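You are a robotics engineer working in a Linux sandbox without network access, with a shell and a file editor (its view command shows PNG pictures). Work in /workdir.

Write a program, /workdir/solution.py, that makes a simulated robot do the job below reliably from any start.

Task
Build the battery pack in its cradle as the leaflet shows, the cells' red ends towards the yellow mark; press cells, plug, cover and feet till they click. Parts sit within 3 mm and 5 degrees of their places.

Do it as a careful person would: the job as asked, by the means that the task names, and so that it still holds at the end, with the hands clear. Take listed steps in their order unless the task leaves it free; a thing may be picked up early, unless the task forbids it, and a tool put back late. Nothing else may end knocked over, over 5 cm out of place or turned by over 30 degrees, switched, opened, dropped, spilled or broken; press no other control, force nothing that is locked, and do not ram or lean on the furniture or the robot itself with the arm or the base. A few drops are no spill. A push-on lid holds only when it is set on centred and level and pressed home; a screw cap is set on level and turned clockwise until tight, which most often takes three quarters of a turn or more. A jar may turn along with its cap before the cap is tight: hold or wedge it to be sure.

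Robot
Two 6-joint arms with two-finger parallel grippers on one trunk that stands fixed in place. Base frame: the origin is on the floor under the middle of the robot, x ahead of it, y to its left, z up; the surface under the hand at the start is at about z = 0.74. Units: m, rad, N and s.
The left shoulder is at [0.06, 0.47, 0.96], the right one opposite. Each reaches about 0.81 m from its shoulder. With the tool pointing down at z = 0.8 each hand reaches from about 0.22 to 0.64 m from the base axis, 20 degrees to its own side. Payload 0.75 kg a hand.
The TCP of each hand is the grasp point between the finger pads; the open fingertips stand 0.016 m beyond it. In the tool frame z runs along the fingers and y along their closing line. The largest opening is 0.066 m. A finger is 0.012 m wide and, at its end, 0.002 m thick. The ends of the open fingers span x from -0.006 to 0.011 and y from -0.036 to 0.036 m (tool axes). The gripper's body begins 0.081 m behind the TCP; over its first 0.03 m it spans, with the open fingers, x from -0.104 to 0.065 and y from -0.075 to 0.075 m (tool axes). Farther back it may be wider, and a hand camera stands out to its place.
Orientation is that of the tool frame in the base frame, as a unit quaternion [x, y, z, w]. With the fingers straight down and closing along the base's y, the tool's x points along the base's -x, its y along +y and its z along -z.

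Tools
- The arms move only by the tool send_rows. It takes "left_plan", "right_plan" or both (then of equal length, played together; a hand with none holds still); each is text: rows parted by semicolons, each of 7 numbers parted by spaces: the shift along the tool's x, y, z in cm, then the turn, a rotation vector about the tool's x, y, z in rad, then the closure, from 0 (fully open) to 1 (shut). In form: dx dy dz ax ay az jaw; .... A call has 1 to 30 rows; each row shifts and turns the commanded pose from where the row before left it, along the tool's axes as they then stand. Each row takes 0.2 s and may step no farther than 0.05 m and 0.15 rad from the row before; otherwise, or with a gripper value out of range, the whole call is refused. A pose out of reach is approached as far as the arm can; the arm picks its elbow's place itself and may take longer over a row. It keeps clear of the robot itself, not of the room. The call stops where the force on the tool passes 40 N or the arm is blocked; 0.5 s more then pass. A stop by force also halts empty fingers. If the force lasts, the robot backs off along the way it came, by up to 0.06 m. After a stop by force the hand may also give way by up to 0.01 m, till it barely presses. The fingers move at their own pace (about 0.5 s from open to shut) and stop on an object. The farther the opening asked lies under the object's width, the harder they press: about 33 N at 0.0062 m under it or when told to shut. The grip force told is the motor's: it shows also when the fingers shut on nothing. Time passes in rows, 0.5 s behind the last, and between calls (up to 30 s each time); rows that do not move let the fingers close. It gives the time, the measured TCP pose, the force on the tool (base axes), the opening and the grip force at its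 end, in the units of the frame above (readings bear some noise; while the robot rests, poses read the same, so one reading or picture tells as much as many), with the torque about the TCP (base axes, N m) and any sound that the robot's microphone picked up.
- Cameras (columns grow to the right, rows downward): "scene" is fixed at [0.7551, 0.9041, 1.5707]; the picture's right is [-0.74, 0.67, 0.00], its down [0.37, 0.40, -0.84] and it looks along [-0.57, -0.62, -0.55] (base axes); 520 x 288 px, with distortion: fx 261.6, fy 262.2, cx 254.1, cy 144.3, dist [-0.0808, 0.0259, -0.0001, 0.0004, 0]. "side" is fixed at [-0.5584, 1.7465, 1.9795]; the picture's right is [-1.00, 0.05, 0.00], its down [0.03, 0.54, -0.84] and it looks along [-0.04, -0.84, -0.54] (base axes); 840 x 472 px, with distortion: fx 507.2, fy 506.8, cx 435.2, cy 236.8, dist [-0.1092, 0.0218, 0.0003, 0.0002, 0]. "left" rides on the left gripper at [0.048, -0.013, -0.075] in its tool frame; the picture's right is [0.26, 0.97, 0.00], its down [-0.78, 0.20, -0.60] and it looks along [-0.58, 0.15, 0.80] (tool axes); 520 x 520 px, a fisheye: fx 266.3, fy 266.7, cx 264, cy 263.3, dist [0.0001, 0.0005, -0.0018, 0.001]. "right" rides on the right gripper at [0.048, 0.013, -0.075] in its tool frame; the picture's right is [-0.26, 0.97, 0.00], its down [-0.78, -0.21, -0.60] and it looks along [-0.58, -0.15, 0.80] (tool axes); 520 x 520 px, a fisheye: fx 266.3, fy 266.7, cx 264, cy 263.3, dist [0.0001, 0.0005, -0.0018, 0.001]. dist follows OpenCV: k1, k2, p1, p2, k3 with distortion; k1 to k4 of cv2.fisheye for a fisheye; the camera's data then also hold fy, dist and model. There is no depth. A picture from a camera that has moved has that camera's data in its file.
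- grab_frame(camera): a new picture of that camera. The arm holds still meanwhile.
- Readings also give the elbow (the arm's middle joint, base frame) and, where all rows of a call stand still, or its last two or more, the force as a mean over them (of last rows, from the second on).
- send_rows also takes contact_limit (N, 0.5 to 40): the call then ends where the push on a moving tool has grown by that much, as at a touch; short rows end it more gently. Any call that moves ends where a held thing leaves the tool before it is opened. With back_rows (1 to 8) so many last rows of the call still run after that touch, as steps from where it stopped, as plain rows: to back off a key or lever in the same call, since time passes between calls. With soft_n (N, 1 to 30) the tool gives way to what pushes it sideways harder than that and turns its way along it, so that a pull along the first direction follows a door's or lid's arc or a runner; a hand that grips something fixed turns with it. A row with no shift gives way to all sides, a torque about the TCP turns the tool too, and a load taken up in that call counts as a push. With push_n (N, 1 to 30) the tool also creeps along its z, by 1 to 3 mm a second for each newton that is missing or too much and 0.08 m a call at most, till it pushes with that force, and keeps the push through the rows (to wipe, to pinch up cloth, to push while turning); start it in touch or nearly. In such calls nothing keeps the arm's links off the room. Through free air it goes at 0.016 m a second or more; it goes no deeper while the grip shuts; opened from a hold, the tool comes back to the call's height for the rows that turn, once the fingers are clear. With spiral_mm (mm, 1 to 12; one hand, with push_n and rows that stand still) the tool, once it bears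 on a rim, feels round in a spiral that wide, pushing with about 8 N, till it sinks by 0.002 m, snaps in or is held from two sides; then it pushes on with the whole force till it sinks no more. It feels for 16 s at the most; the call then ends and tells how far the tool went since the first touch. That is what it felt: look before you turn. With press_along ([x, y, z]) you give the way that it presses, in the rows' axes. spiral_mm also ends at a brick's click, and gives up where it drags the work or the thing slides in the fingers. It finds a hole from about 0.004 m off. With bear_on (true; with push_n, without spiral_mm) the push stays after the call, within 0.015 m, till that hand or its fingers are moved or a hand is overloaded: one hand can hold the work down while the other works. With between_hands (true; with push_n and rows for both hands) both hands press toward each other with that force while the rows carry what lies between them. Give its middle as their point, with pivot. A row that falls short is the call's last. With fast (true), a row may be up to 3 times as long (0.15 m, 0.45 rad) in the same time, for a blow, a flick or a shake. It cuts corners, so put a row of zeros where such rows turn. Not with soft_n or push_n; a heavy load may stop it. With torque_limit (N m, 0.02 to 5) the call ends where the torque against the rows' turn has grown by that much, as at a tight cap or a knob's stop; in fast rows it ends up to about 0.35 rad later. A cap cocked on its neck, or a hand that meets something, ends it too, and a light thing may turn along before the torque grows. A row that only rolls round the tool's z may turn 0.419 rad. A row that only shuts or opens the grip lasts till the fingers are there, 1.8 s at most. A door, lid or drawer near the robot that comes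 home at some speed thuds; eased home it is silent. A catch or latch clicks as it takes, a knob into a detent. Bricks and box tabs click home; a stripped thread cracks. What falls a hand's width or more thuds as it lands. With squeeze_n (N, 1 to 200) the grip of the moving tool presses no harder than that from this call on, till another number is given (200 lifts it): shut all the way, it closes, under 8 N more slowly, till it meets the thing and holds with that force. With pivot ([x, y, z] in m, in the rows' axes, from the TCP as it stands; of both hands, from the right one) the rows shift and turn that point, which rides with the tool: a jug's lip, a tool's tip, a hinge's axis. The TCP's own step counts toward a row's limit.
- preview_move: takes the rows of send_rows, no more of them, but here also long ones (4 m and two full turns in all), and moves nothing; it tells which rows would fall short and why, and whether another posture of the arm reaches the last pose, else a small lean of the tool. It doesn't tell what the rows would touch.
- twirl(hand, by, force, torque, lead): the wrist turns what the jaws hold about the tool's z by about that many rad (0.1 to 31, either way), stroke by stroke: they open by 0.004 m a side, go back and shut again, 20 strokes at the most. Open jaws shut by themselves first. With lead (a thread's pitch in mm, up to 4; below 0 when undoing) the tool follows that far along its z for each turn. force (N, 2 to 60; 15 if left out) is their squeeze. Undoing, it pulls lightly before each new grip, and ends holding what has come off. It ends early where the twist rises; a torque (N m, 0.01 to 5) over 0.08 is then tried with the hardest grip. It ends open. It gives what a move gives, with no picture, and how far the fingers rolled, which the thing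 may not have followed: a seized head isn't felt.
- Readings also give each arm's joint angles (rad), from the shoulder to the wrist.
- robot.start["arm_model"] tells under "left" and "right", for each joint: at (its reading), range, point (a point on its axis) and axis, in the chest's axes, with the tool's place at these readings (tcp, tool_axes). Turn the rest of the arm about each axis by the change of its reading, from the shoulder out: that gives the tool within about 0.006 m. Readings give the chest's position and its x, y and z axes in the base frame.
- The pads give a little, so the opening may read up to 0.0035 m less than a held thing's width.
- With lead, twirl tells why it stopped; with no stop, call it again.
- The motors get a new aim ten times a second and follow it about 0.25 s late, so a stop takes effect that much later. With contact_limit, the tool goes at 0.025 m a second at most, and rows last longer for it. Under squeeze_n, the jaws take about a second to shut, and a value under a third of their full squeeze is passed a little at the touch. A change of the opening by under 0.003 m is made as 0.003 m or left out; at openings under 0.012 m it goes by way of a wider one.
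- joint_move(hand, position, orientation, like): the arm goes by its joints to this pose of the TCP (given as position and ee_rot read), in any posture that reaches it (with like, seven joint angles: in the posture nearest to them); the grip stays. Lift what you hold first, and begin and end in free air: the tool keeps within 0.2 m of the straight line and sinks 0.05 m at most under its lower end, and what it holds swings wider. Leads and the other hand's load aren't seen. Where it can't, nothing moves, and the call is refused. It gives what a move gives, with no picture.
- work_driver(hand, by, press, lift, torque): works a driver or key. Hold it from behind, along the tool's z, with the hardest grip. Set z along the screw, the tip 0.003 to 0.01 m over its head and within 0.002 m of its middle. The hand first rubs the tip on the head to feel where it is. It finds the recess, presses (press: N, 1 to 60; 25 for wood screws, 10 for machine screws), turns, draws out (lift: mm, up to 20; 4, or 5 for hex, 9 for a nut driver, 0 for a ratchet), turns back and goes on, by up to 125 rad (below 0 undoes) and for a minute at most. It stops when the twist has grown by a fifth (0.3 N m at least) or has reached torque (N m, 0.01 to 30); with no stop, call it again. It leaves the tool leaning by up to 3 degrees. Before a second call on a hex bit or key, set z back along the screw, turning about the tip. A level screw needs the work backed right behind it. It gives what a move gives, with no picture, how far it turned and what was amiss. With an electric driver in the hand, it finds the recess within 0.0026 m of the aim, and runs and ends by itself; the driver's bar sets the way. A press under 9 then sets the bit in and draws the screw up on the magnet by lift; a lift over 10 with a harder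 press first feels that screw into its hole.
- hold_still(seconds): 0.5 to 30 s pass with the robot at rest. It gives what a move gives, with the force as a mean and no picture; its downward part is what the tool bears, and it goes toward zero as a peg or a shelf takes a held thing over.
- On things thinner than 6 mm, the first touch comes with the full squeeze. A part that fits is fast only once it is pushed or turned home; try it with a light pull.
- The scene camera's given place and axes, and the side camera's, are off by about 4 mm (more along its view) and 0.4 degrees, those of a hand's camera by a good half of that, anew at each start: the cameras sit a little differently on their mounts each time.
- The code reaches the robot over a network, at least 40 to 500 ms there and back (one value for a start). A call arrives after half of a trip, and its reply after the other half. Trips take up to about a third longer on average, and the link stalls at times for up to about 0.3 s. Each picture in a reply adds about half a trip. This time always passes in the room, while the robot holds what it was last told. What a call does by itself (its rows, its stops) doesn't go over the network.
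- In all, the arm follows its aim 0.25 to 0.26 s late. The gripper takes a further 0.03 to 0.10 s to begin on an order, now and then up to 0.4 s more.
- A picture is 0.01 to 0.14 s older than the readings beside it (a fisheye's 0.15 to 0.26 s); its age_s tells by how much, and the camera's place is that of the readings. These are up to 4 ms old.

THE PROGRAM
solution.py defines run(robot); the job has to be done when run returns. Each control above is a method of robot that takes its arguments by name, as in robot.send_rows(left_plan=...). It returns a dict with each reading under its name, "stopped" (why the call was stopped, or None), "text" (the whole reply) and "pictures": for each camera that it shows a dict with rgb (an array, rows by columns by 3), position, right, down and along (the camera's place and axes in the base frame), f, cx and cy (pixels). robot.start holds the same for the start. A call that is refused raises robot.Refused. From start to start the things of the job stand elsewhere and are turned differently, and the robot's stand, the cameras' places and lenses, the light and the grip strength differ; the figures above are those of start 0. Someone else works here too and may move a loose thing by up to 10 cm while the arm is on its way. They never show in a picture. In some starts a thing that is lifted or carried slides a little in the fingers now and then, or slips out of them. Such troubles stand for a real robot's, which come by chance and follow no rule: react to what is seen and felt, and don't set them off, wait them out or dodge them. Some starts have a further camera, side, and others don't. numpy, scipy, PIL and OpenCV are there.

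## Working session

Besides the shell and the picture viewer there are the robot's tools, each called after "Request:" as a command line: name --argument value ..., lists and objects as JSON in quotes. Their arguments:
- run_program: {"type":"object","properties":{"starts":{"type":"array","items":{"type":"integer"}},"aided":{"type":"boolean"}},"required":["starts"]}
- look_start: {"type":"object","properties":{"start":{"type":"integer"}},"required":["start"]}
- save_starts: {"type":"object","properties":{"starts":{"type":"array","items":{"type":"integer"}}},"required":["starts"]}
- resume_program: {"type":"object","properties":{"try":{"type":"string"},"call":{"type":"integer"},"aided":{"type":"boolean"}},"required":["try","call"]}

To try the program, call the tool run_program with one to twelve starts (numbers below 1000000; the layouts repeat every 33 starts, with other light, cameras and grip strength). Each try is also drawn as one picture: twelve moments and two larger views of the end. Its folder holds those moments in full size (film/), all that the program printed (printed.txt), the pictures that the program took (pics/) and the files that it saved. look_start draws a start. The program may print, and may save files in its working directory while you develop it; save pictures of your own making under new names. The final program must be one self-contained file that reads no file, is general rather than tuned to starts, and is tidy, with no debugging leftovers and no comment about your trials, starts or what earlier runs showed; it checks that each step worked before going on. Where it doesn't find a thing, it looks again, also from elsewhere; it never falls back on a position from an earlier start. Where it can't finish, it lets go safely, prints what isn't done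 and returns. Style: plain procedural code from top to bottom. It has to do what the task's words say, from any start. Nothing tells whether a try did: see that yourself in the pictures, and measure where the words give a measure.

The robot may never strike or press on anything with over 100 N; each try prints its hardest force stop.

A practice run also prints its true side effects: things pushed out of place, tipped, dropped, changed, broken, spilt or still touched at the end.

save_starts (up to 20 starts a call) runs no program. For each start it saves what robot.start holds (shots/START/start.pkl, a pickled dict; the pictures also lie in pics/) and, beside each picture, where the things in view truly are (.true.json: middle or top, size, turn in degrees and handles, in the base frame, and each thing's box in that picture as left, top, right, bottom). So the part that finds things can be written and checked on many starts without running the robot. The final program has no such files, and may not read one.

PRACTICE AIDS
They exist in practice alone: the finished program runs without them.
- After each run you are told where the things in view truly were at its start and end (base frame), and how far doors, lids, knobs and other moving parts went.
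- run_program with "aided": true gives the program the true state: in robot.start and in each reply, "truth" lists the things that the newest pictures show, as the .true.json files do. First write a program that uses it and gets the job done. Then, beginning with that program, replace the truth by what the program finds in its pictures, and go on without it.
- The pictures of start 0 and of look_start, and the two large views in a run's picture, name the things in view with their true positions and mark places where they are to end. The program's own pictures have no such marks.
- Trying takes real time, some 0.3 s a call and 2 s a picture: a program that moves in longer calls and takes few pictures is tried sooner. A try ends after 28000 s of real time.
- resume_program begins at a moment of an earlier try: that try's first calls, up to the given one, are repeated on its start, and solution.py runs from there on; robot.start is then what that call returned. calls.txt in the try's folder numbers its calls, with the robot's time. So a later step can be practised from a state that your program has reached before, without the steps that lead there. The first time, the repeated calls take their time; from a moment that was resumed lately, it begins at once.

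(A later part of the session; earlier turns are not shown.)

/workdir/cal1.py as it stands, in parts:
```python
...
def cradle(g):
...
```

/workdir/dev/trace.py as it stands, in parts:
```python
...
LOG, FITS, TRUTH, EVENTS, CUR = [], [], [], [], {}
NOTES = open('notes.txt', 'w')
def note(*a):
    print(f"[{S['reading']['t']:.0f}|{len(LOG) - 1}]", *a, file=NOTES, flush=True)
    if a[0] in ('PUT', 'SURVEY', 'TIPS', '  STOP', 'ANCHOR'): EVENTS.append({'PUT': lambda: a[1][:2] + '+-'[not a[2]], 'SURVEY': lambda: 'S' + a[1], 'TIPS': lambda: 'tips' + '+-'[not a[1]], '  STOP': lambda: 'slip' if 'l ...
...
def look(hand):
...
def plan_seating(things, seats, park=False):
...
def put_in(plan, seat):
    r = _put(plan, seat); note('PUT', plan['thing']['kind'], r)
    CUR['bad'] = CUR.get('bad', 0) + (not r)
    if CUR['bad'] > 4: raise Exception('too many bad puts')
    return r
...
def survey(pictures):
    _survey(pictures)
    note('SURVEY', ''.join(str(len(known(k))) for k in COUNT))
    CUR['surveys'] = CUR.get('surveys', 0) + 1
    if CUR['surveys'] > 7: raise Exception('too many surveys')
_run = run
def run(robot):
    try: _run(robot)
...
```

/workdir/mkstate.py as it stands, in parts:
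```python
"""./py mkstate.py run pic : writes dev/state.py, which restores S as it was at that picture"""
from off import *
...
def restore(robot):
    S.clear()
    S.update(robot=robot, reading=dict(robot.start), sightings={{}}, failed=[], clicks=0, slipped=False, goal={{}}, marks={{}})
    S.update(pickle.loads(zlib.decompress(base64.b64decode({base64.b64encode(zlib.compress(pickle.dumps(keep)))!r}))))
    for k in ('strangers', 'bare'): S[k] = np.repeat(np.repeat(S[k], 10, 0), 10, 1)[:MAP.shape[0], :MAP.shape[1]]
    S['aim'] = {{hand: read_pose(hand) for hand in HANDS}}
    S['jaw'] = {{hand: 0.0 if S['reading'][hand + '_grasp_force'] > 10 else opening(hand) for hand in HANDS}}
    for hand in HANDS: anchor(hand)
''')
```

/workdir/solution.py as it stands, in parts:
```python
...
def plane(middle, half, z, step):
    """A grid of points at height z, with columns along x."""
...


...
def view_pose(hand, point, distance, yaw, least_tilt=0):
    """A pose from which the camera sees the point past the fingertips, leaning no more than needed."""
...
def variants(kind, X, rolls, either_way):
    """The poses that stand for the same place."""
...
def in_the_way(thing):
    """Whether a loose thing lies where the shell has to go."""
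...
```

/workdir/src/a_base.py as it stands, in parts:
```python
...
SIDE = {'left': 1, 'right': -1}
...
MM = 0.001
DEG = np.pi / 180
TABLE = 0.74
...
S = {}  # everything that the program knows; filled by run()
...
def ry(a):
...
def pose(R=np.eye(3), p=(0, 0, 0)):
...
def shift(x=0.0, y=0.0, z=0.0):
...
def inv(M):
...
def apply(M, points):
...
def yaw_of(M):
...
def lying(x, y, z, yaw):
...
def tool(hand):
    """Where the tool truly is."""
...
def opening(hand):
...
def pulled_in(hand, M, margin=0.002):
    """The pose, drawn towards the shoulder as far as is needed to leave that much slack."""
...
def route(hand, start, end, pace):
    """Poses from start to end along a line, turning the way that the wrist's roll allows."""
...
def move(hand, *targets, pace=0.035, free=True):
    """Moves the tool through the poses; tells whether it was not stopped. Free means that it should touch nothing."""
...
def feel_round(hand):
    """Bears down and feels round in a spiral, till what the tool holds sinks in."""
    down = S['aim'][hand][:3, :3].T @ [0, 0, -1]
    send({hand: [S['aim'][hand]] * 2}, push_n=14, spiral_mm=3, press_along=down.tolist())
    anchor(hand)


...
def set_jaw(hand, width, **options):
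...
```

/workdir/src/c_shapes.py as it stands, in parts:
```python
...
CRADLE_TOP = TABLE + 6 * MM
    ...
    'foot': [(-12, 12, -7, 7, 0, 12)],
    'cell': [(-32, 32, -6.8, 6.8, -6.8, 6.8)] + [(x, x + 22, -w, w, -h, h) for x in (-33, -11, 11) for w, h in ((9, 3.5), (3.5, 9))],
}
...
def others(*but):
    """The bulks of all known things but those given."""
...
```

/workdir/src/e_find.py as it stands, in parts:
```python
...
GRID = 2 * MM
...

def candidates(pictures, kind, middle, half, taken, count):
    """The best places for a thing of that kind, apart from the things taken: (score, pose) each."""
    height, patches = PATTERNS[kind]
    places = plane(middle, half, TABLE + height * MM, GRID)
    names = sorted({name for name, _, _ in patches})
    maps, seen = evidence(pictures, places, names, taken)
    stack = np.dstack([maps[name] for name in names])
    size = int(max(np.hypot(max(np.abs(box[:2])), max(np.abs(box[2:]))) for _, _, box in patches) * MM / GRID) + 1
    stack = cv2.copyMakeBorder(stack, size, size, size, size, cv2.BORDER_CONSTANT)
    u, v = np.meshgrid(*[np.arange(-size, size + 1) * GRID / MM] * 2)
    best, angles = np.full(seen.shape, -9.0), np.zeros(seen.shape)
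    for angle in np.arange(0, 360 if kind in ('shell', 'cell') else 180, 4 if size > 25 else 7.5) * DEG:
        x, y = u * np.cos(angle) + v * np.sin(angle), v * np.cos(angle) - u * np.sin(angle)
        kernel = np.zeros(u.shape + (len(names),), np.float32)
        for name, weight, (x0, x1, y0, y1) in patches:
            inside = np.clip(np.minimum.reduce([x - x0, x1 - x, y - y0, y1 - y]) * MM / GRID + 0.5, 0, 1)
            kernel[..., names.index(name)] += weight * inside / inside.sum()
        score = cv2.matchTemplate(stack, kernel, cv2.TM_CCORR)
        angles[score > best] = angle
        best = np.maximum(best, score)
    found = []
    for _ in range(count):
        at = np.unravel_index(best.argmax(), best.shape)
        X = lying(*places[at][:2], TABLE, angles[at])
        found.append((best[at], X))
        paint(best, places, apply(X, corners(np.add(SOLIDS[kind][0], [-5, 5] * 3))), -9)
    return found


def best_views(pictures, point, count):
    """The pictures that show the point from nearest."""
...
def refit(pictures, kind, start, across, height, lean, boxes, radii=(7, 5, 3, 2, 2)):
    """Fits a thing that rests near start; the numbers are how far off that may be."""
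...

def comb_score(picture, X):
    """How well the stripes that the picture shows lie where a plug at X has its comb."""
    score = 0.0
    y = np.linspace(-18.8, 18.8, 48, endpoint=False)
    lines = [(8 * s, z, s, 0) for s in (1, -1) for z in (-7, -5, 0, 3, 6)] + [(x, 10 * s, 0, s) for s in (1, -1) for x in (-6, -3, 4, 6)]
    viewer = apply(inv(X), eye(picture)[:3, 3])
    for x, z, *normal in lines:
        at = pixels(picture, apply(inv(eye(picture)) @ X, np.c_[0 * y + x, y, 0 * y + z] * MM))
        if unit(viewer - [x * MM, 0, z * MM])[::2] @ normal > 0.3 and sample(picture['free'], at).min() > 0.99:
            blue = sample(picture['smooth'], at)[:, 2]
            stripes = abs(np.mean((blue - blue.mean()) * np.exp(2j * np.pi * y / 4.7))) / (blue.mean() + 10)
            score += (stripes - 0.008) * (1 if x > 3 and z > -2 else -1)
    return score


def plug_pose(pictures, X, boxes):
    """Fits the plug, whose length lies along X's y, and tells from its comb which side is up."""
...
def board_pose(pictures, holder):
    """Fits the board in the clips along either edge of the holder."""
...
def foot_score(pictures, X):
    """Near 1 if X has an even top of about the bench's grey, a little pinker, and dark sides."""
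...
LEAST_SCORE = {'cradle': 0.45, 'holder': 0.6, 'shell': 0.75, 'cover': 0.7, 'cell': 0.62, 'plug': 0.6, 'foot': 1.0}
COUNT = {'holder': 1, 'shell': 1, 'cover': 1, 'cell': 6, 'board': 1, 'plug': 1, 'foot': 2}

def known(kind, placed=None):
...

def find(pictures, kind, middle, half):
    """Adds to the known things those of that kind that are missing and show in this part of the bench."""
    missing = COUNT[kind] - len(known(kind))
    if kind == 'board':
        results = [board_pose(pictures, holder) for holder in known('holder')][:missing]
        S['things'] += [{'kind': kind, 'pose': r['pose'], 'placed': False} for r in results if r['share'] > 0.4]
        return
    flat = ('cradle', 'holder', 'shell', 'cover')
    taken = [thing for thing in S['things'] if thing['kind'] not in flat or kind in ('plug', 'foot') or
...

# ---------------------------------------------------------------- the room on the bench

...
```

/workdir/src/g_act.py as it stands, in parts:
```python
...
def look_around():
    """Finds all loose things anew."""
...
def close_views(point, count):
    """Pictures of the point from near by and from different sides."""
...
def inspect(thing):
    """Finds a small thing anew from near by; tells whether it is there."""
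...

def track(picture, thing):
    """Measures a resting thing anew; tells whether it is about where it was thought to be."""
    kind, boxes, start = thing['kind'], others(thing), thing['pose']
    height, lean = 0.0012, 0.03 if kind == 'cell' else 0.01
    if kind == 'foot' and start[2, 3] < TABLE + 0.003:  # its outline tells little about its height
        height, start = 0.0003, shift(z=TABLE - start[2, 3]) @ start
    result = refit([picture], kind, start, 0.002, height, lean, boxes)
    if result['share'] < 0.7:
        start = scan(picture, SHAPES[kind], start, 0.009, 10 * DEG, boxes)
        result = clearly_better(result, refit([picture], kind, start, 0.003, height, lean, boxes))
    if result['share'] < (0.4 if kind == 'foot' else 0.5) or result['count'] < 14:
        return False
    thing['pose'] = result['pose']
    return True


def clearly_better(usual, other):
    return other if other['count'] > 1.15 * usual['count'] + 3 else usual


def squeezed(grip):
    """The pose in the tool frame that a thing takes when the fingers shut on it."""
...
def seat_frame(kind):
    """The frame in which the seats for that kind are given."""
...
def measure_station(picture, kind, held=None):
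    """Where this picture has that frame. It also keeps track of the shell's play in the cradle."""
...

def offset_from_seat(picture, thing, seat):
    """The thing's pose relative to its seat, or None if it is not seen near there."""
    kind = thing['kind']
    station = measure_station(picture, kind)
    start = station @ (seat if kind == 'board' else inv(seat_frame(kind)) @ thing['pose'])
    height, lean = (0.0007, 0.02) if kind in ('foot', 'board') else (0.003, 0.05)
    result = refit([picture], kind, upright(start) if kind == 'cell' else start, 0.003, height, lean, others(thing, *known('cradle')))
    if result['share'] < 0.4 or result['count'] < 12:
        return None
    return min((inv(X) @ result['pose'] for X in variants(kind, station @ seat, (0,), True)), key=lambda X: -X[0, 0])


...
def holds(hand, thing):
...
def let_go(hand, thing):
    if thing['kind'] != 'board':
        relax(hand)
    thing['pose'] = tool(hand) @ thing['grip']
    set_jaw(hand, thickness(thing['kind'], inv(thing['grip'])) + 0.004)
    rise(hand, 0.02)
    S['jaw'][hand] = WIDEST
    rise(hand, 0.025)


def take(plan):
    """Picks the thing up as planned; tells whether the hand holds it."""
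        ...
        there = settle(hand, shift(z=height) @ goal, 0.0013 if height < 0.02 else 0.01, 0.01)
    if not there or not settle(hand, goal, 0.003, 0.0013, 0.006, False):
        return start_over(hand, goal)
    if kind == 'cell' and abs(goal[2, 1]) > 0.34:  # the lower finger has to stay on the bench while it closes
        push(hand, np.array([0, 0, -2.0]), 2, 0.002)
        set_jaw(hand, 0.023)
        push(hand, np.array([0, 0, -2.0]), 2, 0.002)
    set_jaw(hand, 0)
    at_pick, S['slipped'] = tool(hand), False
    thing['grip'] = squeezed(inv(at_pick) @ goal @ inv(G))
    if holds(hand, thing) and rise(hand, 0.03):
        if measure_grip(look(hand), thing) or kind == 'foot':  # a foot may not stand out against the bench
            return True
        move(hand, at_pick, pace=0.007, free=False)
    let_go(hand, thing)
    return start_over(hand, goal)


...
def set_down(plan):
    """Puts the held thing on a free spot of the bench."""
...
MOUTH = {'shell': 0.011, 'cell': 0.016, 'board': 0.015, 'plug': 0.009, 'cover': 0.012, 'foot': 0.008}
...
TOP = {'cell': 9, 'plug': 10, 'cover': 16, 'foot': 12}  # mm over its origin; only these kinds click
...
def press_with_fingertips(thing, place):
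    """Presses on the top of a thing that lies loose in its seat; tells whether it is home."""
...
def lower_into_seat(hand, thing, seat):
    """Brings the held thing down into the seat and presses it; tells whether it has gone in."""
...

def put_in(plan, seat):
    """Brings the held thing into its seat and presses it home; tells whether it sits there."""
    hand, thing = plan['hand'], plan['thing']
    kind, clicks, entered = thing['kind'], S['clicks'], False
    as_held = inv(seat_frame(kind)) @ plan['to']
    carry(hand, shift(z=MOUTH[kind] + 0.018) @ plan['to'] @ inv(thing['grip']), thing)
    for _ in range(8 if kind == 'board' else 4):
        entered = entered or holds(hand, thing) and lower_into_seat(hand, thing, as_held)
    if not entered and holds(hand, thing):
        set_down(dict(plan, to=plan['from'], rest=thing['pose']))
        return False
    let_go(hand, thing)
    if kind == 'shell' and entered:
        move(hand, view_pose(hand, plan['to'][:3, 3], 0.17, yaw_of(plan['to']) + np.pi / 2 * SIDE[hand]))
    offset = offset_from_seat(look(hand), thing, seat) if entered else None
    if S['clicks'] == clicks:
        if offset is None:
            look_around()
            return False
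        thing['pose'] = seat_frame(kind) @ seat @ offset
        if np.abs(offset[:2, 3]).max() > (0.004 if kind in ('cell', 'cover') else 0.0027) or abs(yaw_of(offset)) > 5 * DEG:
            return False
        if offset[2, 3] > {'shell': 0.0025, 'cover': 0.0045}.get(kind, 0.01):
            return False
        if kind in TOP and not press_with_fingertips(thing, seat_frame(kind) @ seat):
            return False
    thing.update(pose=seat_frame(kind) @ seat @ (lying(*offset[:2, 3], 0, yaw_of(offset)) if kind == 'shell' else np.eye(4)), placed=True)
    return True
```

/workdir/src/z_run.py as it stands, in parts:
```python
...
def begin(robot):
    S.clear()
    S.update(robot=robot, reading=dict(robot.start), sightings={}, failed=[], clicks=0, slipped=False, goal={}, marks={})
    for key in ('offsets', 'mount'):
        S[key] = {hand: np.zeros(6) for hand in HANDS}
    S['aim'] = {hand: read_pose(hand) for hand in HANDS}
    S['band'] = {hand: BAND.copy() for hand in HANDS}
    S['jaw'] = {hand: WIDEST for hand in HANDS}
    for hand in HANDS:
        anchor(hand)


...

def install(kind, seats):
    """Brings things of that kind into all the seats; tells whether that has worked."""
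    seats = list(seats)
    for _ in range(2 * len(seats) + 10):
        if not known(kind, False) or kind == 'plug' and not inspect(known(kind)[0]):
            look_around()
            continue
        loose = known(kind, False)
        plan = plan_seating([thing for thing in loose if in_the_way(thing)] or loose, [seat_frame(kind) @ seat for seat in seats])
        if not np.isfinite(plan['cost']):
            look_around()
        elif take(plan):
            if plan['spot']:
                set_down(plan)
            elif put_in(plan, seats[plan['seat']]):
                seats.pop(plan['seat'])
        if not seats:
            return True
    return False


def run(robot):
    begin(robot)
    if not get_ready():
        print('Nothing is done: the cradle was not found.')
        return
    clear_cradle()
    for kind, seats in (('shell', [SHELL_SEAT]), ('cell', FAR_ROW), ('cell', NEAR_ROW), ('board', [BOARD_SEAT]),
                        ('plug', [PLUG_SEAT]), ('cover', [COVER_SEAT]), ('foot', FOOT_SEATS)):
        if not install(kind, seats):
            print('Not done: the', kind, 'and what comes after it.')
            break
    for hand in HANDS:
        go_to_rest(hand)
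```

```bash
cd /workdir && python3 - <<'E'
p='src/a_base.py'; s=open(p).read()
s=s.replace("push_n=14, spiral_mm=3","push_n=10, spiral_mm=3")
open(p,'w').write(s)

p='src/c_shapes.py'; s=open(p).read()
s=s.replace("""    'cell': [(-32, 32,""","""    'red end': [(23, 31, -6, 6, -6, 6)],
    'cell': [(-32, 32,""")
open(p,'w').write(s)

p='src/e_find.py'; s=open(p).read()
s=s.replace("def candidates(pictures, kind, middle, half, taken, count):","def candidates(pictures, kind, middle, half, taken, count, level=TABLE):")
s=s.replace("places = plane(middle, half, TABLE + height * MM, GRID)","places = plane(middle, half, level + height * MM, GRID)")
s=s.replace("X = lying(*places[at][:2], TABLE, angles[at])","X = lying(*places[at][:2], level, angles[at])")
old=s[s.index("def find(pictures"):s.index("# ---------------------------------------------------------------- the room")]
new='''def missing(kind):
    return COUNT[kind] - len(known(kind))


def add_things(kind, results):
    """Takes the best of the fits, each a (score, pose), for the things that are missing."""
    for _, X in sorted(results, key=lambda result: -result[0]):
        if missing(kind) and all(np.linalg.norm((X - one['pose'])[:3, 3]) > 0.012 for one in known(kind)):
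            S['things'].append({'kind': kind, 'pose': X, 'placed': False})


def find_on_bench(pictures, kind, middle, half):
    """Finds the things of that kind that lie on the bench, or not much higher."""
    flat = ('cradle', 'holder', 'shell', 'cover')
    taken = [thing for thing in S['things'] if thing['kind'] not in flat or kind in ('plug', 'foot') or
             kind != 'cell' and thing['kind'] in flat[2:]]
    results = []
    for score, X in candidates(pictures, kind, middle, half, taken, missing(kind) + 2 + 28 * (kind == 'foot')):
        views = best_views(pictures, X[:3, 3], 3)
        if score < LEAST_SCORE[kind] or not views:
            continue
        if kind == 'plug':
            result = plug_pose(views, X, others())
        elif kind == 'cell':
            result = refit(views, kind, X @ shift(z=0.011), 0.004, 0.004, 0.12, others())
        else:
            result = refit(views, kind, X, 0.005, 0.0012, 0.01, others(), (9, 7, 5, 3, 2, 2) if kind in flat else (4, 3, 2, 2))
        if kind in MAY_LIE_HIGH and result['share'] < 0.75:
            result = clearly_better(result, refit_askew(views, kind, result['pose'], others()))
        if kind == 'foot':
            score = foot_score(best_views(pictures, X[:3, 3], 4), result['pose'])
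        if result['share'] > (0.3 if kind == 'foot' else 0.4) and score > 0.5:
            results.append((score + 0.2 * result['share'], result['pose']))
    add_things(kind, results)


def find_on_top(pictures, kind, middle, half):
    """Finds the things of that kind that have come to lie on top of others."""
    taken = [dict(thing, kind='red end') for thing in known('cell')] if kind == 'cell' else known('shell', False) + known('cover')
    results = []
    for level in TABLE + np.arange(8, 33, 8) * MM:
        for score, X in candidates(pictures, kind, middle, half, taken, 4 if kind == 'cell' else 1, level):
            views = best_views(pictures, X[:3, 3], 4)
            if score > LEAST_SCORE[kind] and views:
                result = refit_askew(views, kind, X @ shift(z=0.009 * (kind == 'cell')), others())
                if result['share'] > 0.55 and result['count'] > 40:
                    results.append((result['count'] * result['share'], result['pose']))
    add_things(kind, results)


def find(pictures, kind, middle, half):
    """Adds to the known things those of that kind that are missing and show in this part of the bench."""
    if kind == 'board':
        add_things(kind, [(r['share'], r['pose']) for holder in known('holder') for r in [board_pose(pictures, holder)] if r['share'] > 0.4])
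    elif missing(kind):
        find_on_bench(pictures, kind, middle, half)
    if missing(kind) and kind in MAY_LIE_HIGH:
        find_on_top(pictures, kind, middle, half)


'''
s=s.replace(old,new)
s=s.replace('''def comb_score(''','''def refit_askew(pictures, kind, start, boxes):
    """Fits a thing that may lie higher than start, and lean either way along its length."""
    lean = 0.25 if kind == 'cell' else 0.07
    results = [refit(pictures, kind, shift(z=height) @ start @ pose(ry(turn)), 0.004, 0.005, 0.2, boxes, (9, 7, 5, 3, 2, 2))
               for height, turn in ((0, 0), (0.006, 0), (0.003, lean), (0.003, -lean))]
    return max(results, key=lambda result: result['count'])


def clearly_better(usual, other):
    return other if other['count'] > 1.15 * usual['count'] + 3 else usual


def comb_score(''')
s=s.replace("COUNT = {","MAY_LIE_HIGH = ('shell', 'cover', 'cell')\nCOUNT = {")
open(p,'w').write(s)

p='src/g_act.py'; s=open(p).read()
s=s.replace('''def clearly_better(usual, other):
    return other if other['count'] > 1.15 * usual['count'] + 3 else usual


''','')
s=s.replace('''    if result['share'] < (0.4 if kind == 'foot' else 0.5) or result['count'] < 14:
        return False
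    thing['pose']''','''    if result['share'] < 0.6 and kind in MAY_LIE_HIGH:
        result = clearly_better(result, refit_askew([picture], kind, thing['pose'], boxes))
    if result['share'] < (0.4 if kind == 'foot' else 0.5) or result['count'] < 14:
        return False
    thing['pose']''')
s=s.replace('''def track(picture, thing):''','''def search_closely(kind, last_seen):
    """Looks from near by for things that the overview has not shown: where they last were, and at the cradle."""
    for point in last_seen + list(apply(S['cradle'], [(0.06, 0, 0.01), (-0.06, 0, 0.01)])):
        pictures = close_views(point, 2) if missing(kind) else []
        if pictures:
            find(pictures, kind, point[:2], (0.15, 0.15))


def track(picture, thing):''')
old=s[s.index("def put_in("):]
new='''def lies_in_seat(kind, offset, across):
    return (offset is not None and np.abs(offset[:2, 3]).max() < across and abs(yaw_of(offset)) < 5 * DEG
            and offset[2, 3] < {'shell': 0.0025, 'cover': 0.0045}.get(kind, 0.01))


def mark_placed(thing, X):
    thing.update(pose=seat_frame(thing['kind']) @ X, placed=True)
    return True


def press_home(picture, thing, seat):
    """Checks in the picture that the thing lies in the seat and presses it, if it clicks; tells whether it is home."""
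    kind = thing['kind']
    offset = offset_from_seat(picture, thing, seat)
    if offset is None:
        look_around()
        return False
    thing.update(pose=seat_frame(kind) @ seat @ offset, checked=True)
    if not lies_in_seat(kind, offset, 0.004 if kind in ('cell', 'cover') else 0.0027):
        return False
    if kind in TOP and not press_with_fingertips(thing, seat_frame(kind) @ seat):
        return False
    return mark_placed(thing, seat @ lying(*offset[:2, 3], 0, yaw_of(offset)) if kind == 'shell' else seat)


def put_in(plan, seat):
    """Brings the held thing into its seat and presses it home; tells whether it sits there."""
    hand, thing = plan['hand'], plan['thing']
    kind, clicks, entered = thing['kind'], S['clicks'], False
    as_held = inv(seat_frame(kind)) @ plan['to']
    carry(hand, shift(z=MOUTH[kind] + 0.018) @ plan['to'] @ inv(thing['grip']), thing)
    for _ in range(8 if kind == 'board' else 4):
        entered = entered or holds(hand, thing) and lower_into_seat(hand, thing, as_held)
    if not entered and holds(hand, thing):
        set_down(dict(plan, to=plan['from'], rest=thing['pose']))
        return False
    let_go(hand, thing)
    if not entered:
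        look_around()
        return False
    if kind == 'shell':
        move(hand, view_pose(hand, plan['to'][:3, 3], 0.17, yaw_of(plan['to']) + np.pi / 2 * SIDE[hand]))
    if S['clicks'] == clicks or kind not in TOP:
        return press_home(look(hand), thing, seat)
    measure_station(look(hand), kind)
    return mark_placed(thing, seat)


def fill_from_near(kind, seat):
    """Presses home a thing that has fallen into the seat; tells whether the seat is filled."""
    for thing in known(kind, False):
        if not thing.get('checked') and lies_in_seat(kind, relative_to_seat(kind, seat_frame(kind) @ seat, thing['pose']), 0.006):
            return any(press_home(picture, thing, seat) for picture in close_views(thing['pose'][:3, 3], 1))
    return False
'''
s=s.replace(old,new)
s=s.replace('''    return min((inv(X) @ result['pose'] for X in variants(kind, station @ seat, (0,), True)), key=lambda X: -X[0, 0])
''','''    return relative_to_seat(kind, station @ seat, result['pose'])
''')
s=s.replace('''def offset_from_seat(''','''def relative_to_seat(kind, place, X):
    """The pose X in the frame of a seat at that place, for a symmetric thing the nearer way round."""
    return max((inv(one) @ X for one in variants(kind, place, (0,), True)), key=lambda offset: offset[0, 0])


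def offset_from_seat(''')
s=s.replace('''    at_pick, S['slipped'] = tool(hand), False
''','''    at_pick, S['slipped'], S['last seen'][kind] = tool(hand), False, thing['pose'][:3, 3]
''')
s=s.replace('''    thing['pose'] = tool(hand) @ thing['grip']
    set_jaw(hand, thickness''','''    thing['pose'] = tool(hand) @ thing['grip']
    S['last seen'][thing['kind']] = np.r_[thing['pose'][:2, 3], CRADLE_TOP]
    set_jaw(hand, thickness''')
s=s.replace("at_pick, S['slipped'], S['last seen'][kind] = tool(hand), False, thing['pose'][:3, 3]","at_pick, S['slipped'] = tool(hand), False")
s=s.replace('''def search_closely(kind, last_seen):
    """Looks from near by for things that the overview has not shown: where they last were, and at the cradle."""
    for point in last_seen + list(apply(S['cradle'], [(0.06, 0, 0.01), (-0.06, 0, 0.01)])):
''','''def search_closely(kind):
    """Looks from near by for things that the overview has not shown: where one was let go, and at the cradle."""
    points = list(apply(S['cradle'], [(0.06, 0, 0.01), (-0.06, 0, 0.01)]))
    for point in [S['let go at'][kind]] + points if kind in S['let go at'] else points:
''').replace("S['last seen']","S['let go at']")
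open(p,'w').write(s)

p='src/z_run.py'; s=open(p).read()
old=s[s.index("def install("):s.index("def run(")]
new='''def install(kind, seats):
    """Brings things of that kind into all the seats; tells whether that has worked."""
    seats, searches = list(seats), 0
    for _ in range(2 * len(seats) + 10):
        if missing(kind) and (searches < 3 or not known(kind, False)):
            searches += 1
            search_closely(kind)
        seats = [seat for seat in seats if not fill_from_near(kind, seat)]
        if not seats:
            return True
        if not known(kind, False) or kind == 'plug' and not inspect(known(kind)[0]):
            look_around()
            continue
        loose = known(kind, False)
        plan = plan_seating([thing for thing in loose if in_the_way(thing)] or loose, [seat_frame(kind) @ seat for seat in seats])
        if not np.isfinite(plan['cost']):
            look_around()
        elif take(plan):
            if plan['spot']:
                set_down(plan)
            elif put_in(plan, seats[plan['seat']]):
                seats.pop(plan['seat'])
        if not seats:
            return True
    return False


'''
s=s.replace(old,new)
s=s.replace("    S['aim'] = {hand: read_pose","    S['let go at'] = {}\n    S['aim'] = {hand: read_pose")
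open(p,'w').write(s)
p='mkstate.py'; s=open(p).read()
s=s.replace("    S['aim'] = {{hand","    S['let go at'] = {{}}\n    S['aim'] = {{hand")
open(p,'w').write(s)
p='dev/trace.py'; s=open(p).read()
s=s.replace("if CUR['bad'] > 4:","if CUR['bad'] > LIMIT[0]:").replace("if CUR['surveys'] > 7:","if CUR['surveys'] > LIMIT[1]:").replace("NOTES = open(","LIMIT = [5, 9]\nNOTES = open(")
s=s.replace('''_run = run
''','''_closely = search_closely
def search_closely(kind):
    _closely(kind); note('CLOSELY', kind, missing(kind)); EVENTS.append('close' + '+-'[missing(kind) > 0])
_top = find_on_top
def find_on_top(pictures, kind, *a):
    n = missing(kind); _top(pictures, kind, *a); note('ONTOP', kind, n, missing(kind), S['things'][-1]['pose'][:3, 3] * 1000); EVENTS.append('top' + '+-'[missing(kind) == n])
_home = press_home
def press_home(picture, thing, seat):
    CUR['plan'] = dict(CUR.get('plan', {}), thing=thing); CUR['seat'] = seat
    r = _home(picture, thing, seat); note('HOME', r); return r
_run = run
''')
open(p,'w').write(s)
open('dev/drops.py','w').write('''
LIMIT[:] = 12, 16
_carry = carry
DROPS = {'shell': 1, 'cell': 3, 'cover': 1}
def carry(hand, goal, thing):
    rng = CUR.setdefault('rng', np.random.default_rng(int(abs(S['cradle'][1, 3]) * 1e7)))
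    kind = thing['kind']
    if not CUR['plan']['spot'] and DROPS.get(kind) and rng.random() < (0.25 + 0.08 * len(known('cell', True)) if kind == 'cell' else 0.7):
        DROPS[kind] -= 1
        path = [tool(hand)] + route(hand, tool(hand), goal, 0.005)
        way = np.linalg.norm((goal - tool(hand))[:2, 3])
        back = rng.uniform(0, 0.05 if kind == 'cell' else 0.1)
        spot = path[int(max(0, 1 - back / (way + 1e-6)) * (len(path) - 1))].copy(); spot[2, 3] = goal[2, 3] + 0.008
        _carry(hand, pulled_in(hand, spot), thing)
        if holds(hand, thing):
            set_jaw(hand, opening(hand) + 0.008); set_jaw(hand, 0); S['slipped'] = True
            note('DROP', kind, tool(hand)[:3, 3] * 1000); EVENTS.append('DROP')
        return False
    return _carry(hand, goal, thing)
''')
E
./build.sh dev/trace.py dev/drops.py && python3 -m pyflakes solution.py 2>/dev/null | head; grep -n "carry(" src/*.py
```

```text
src/g_act.py:27:def carry(hand, goal, thing):
src/g_act.py:270:    if carry(hand, goal(0.025), thing):
src/g_act.py:380:    carry(hand, shift(z=MOUTH[kind] + 0.018) @ plan['to'] @ inv(thing['grip']), thing)
```

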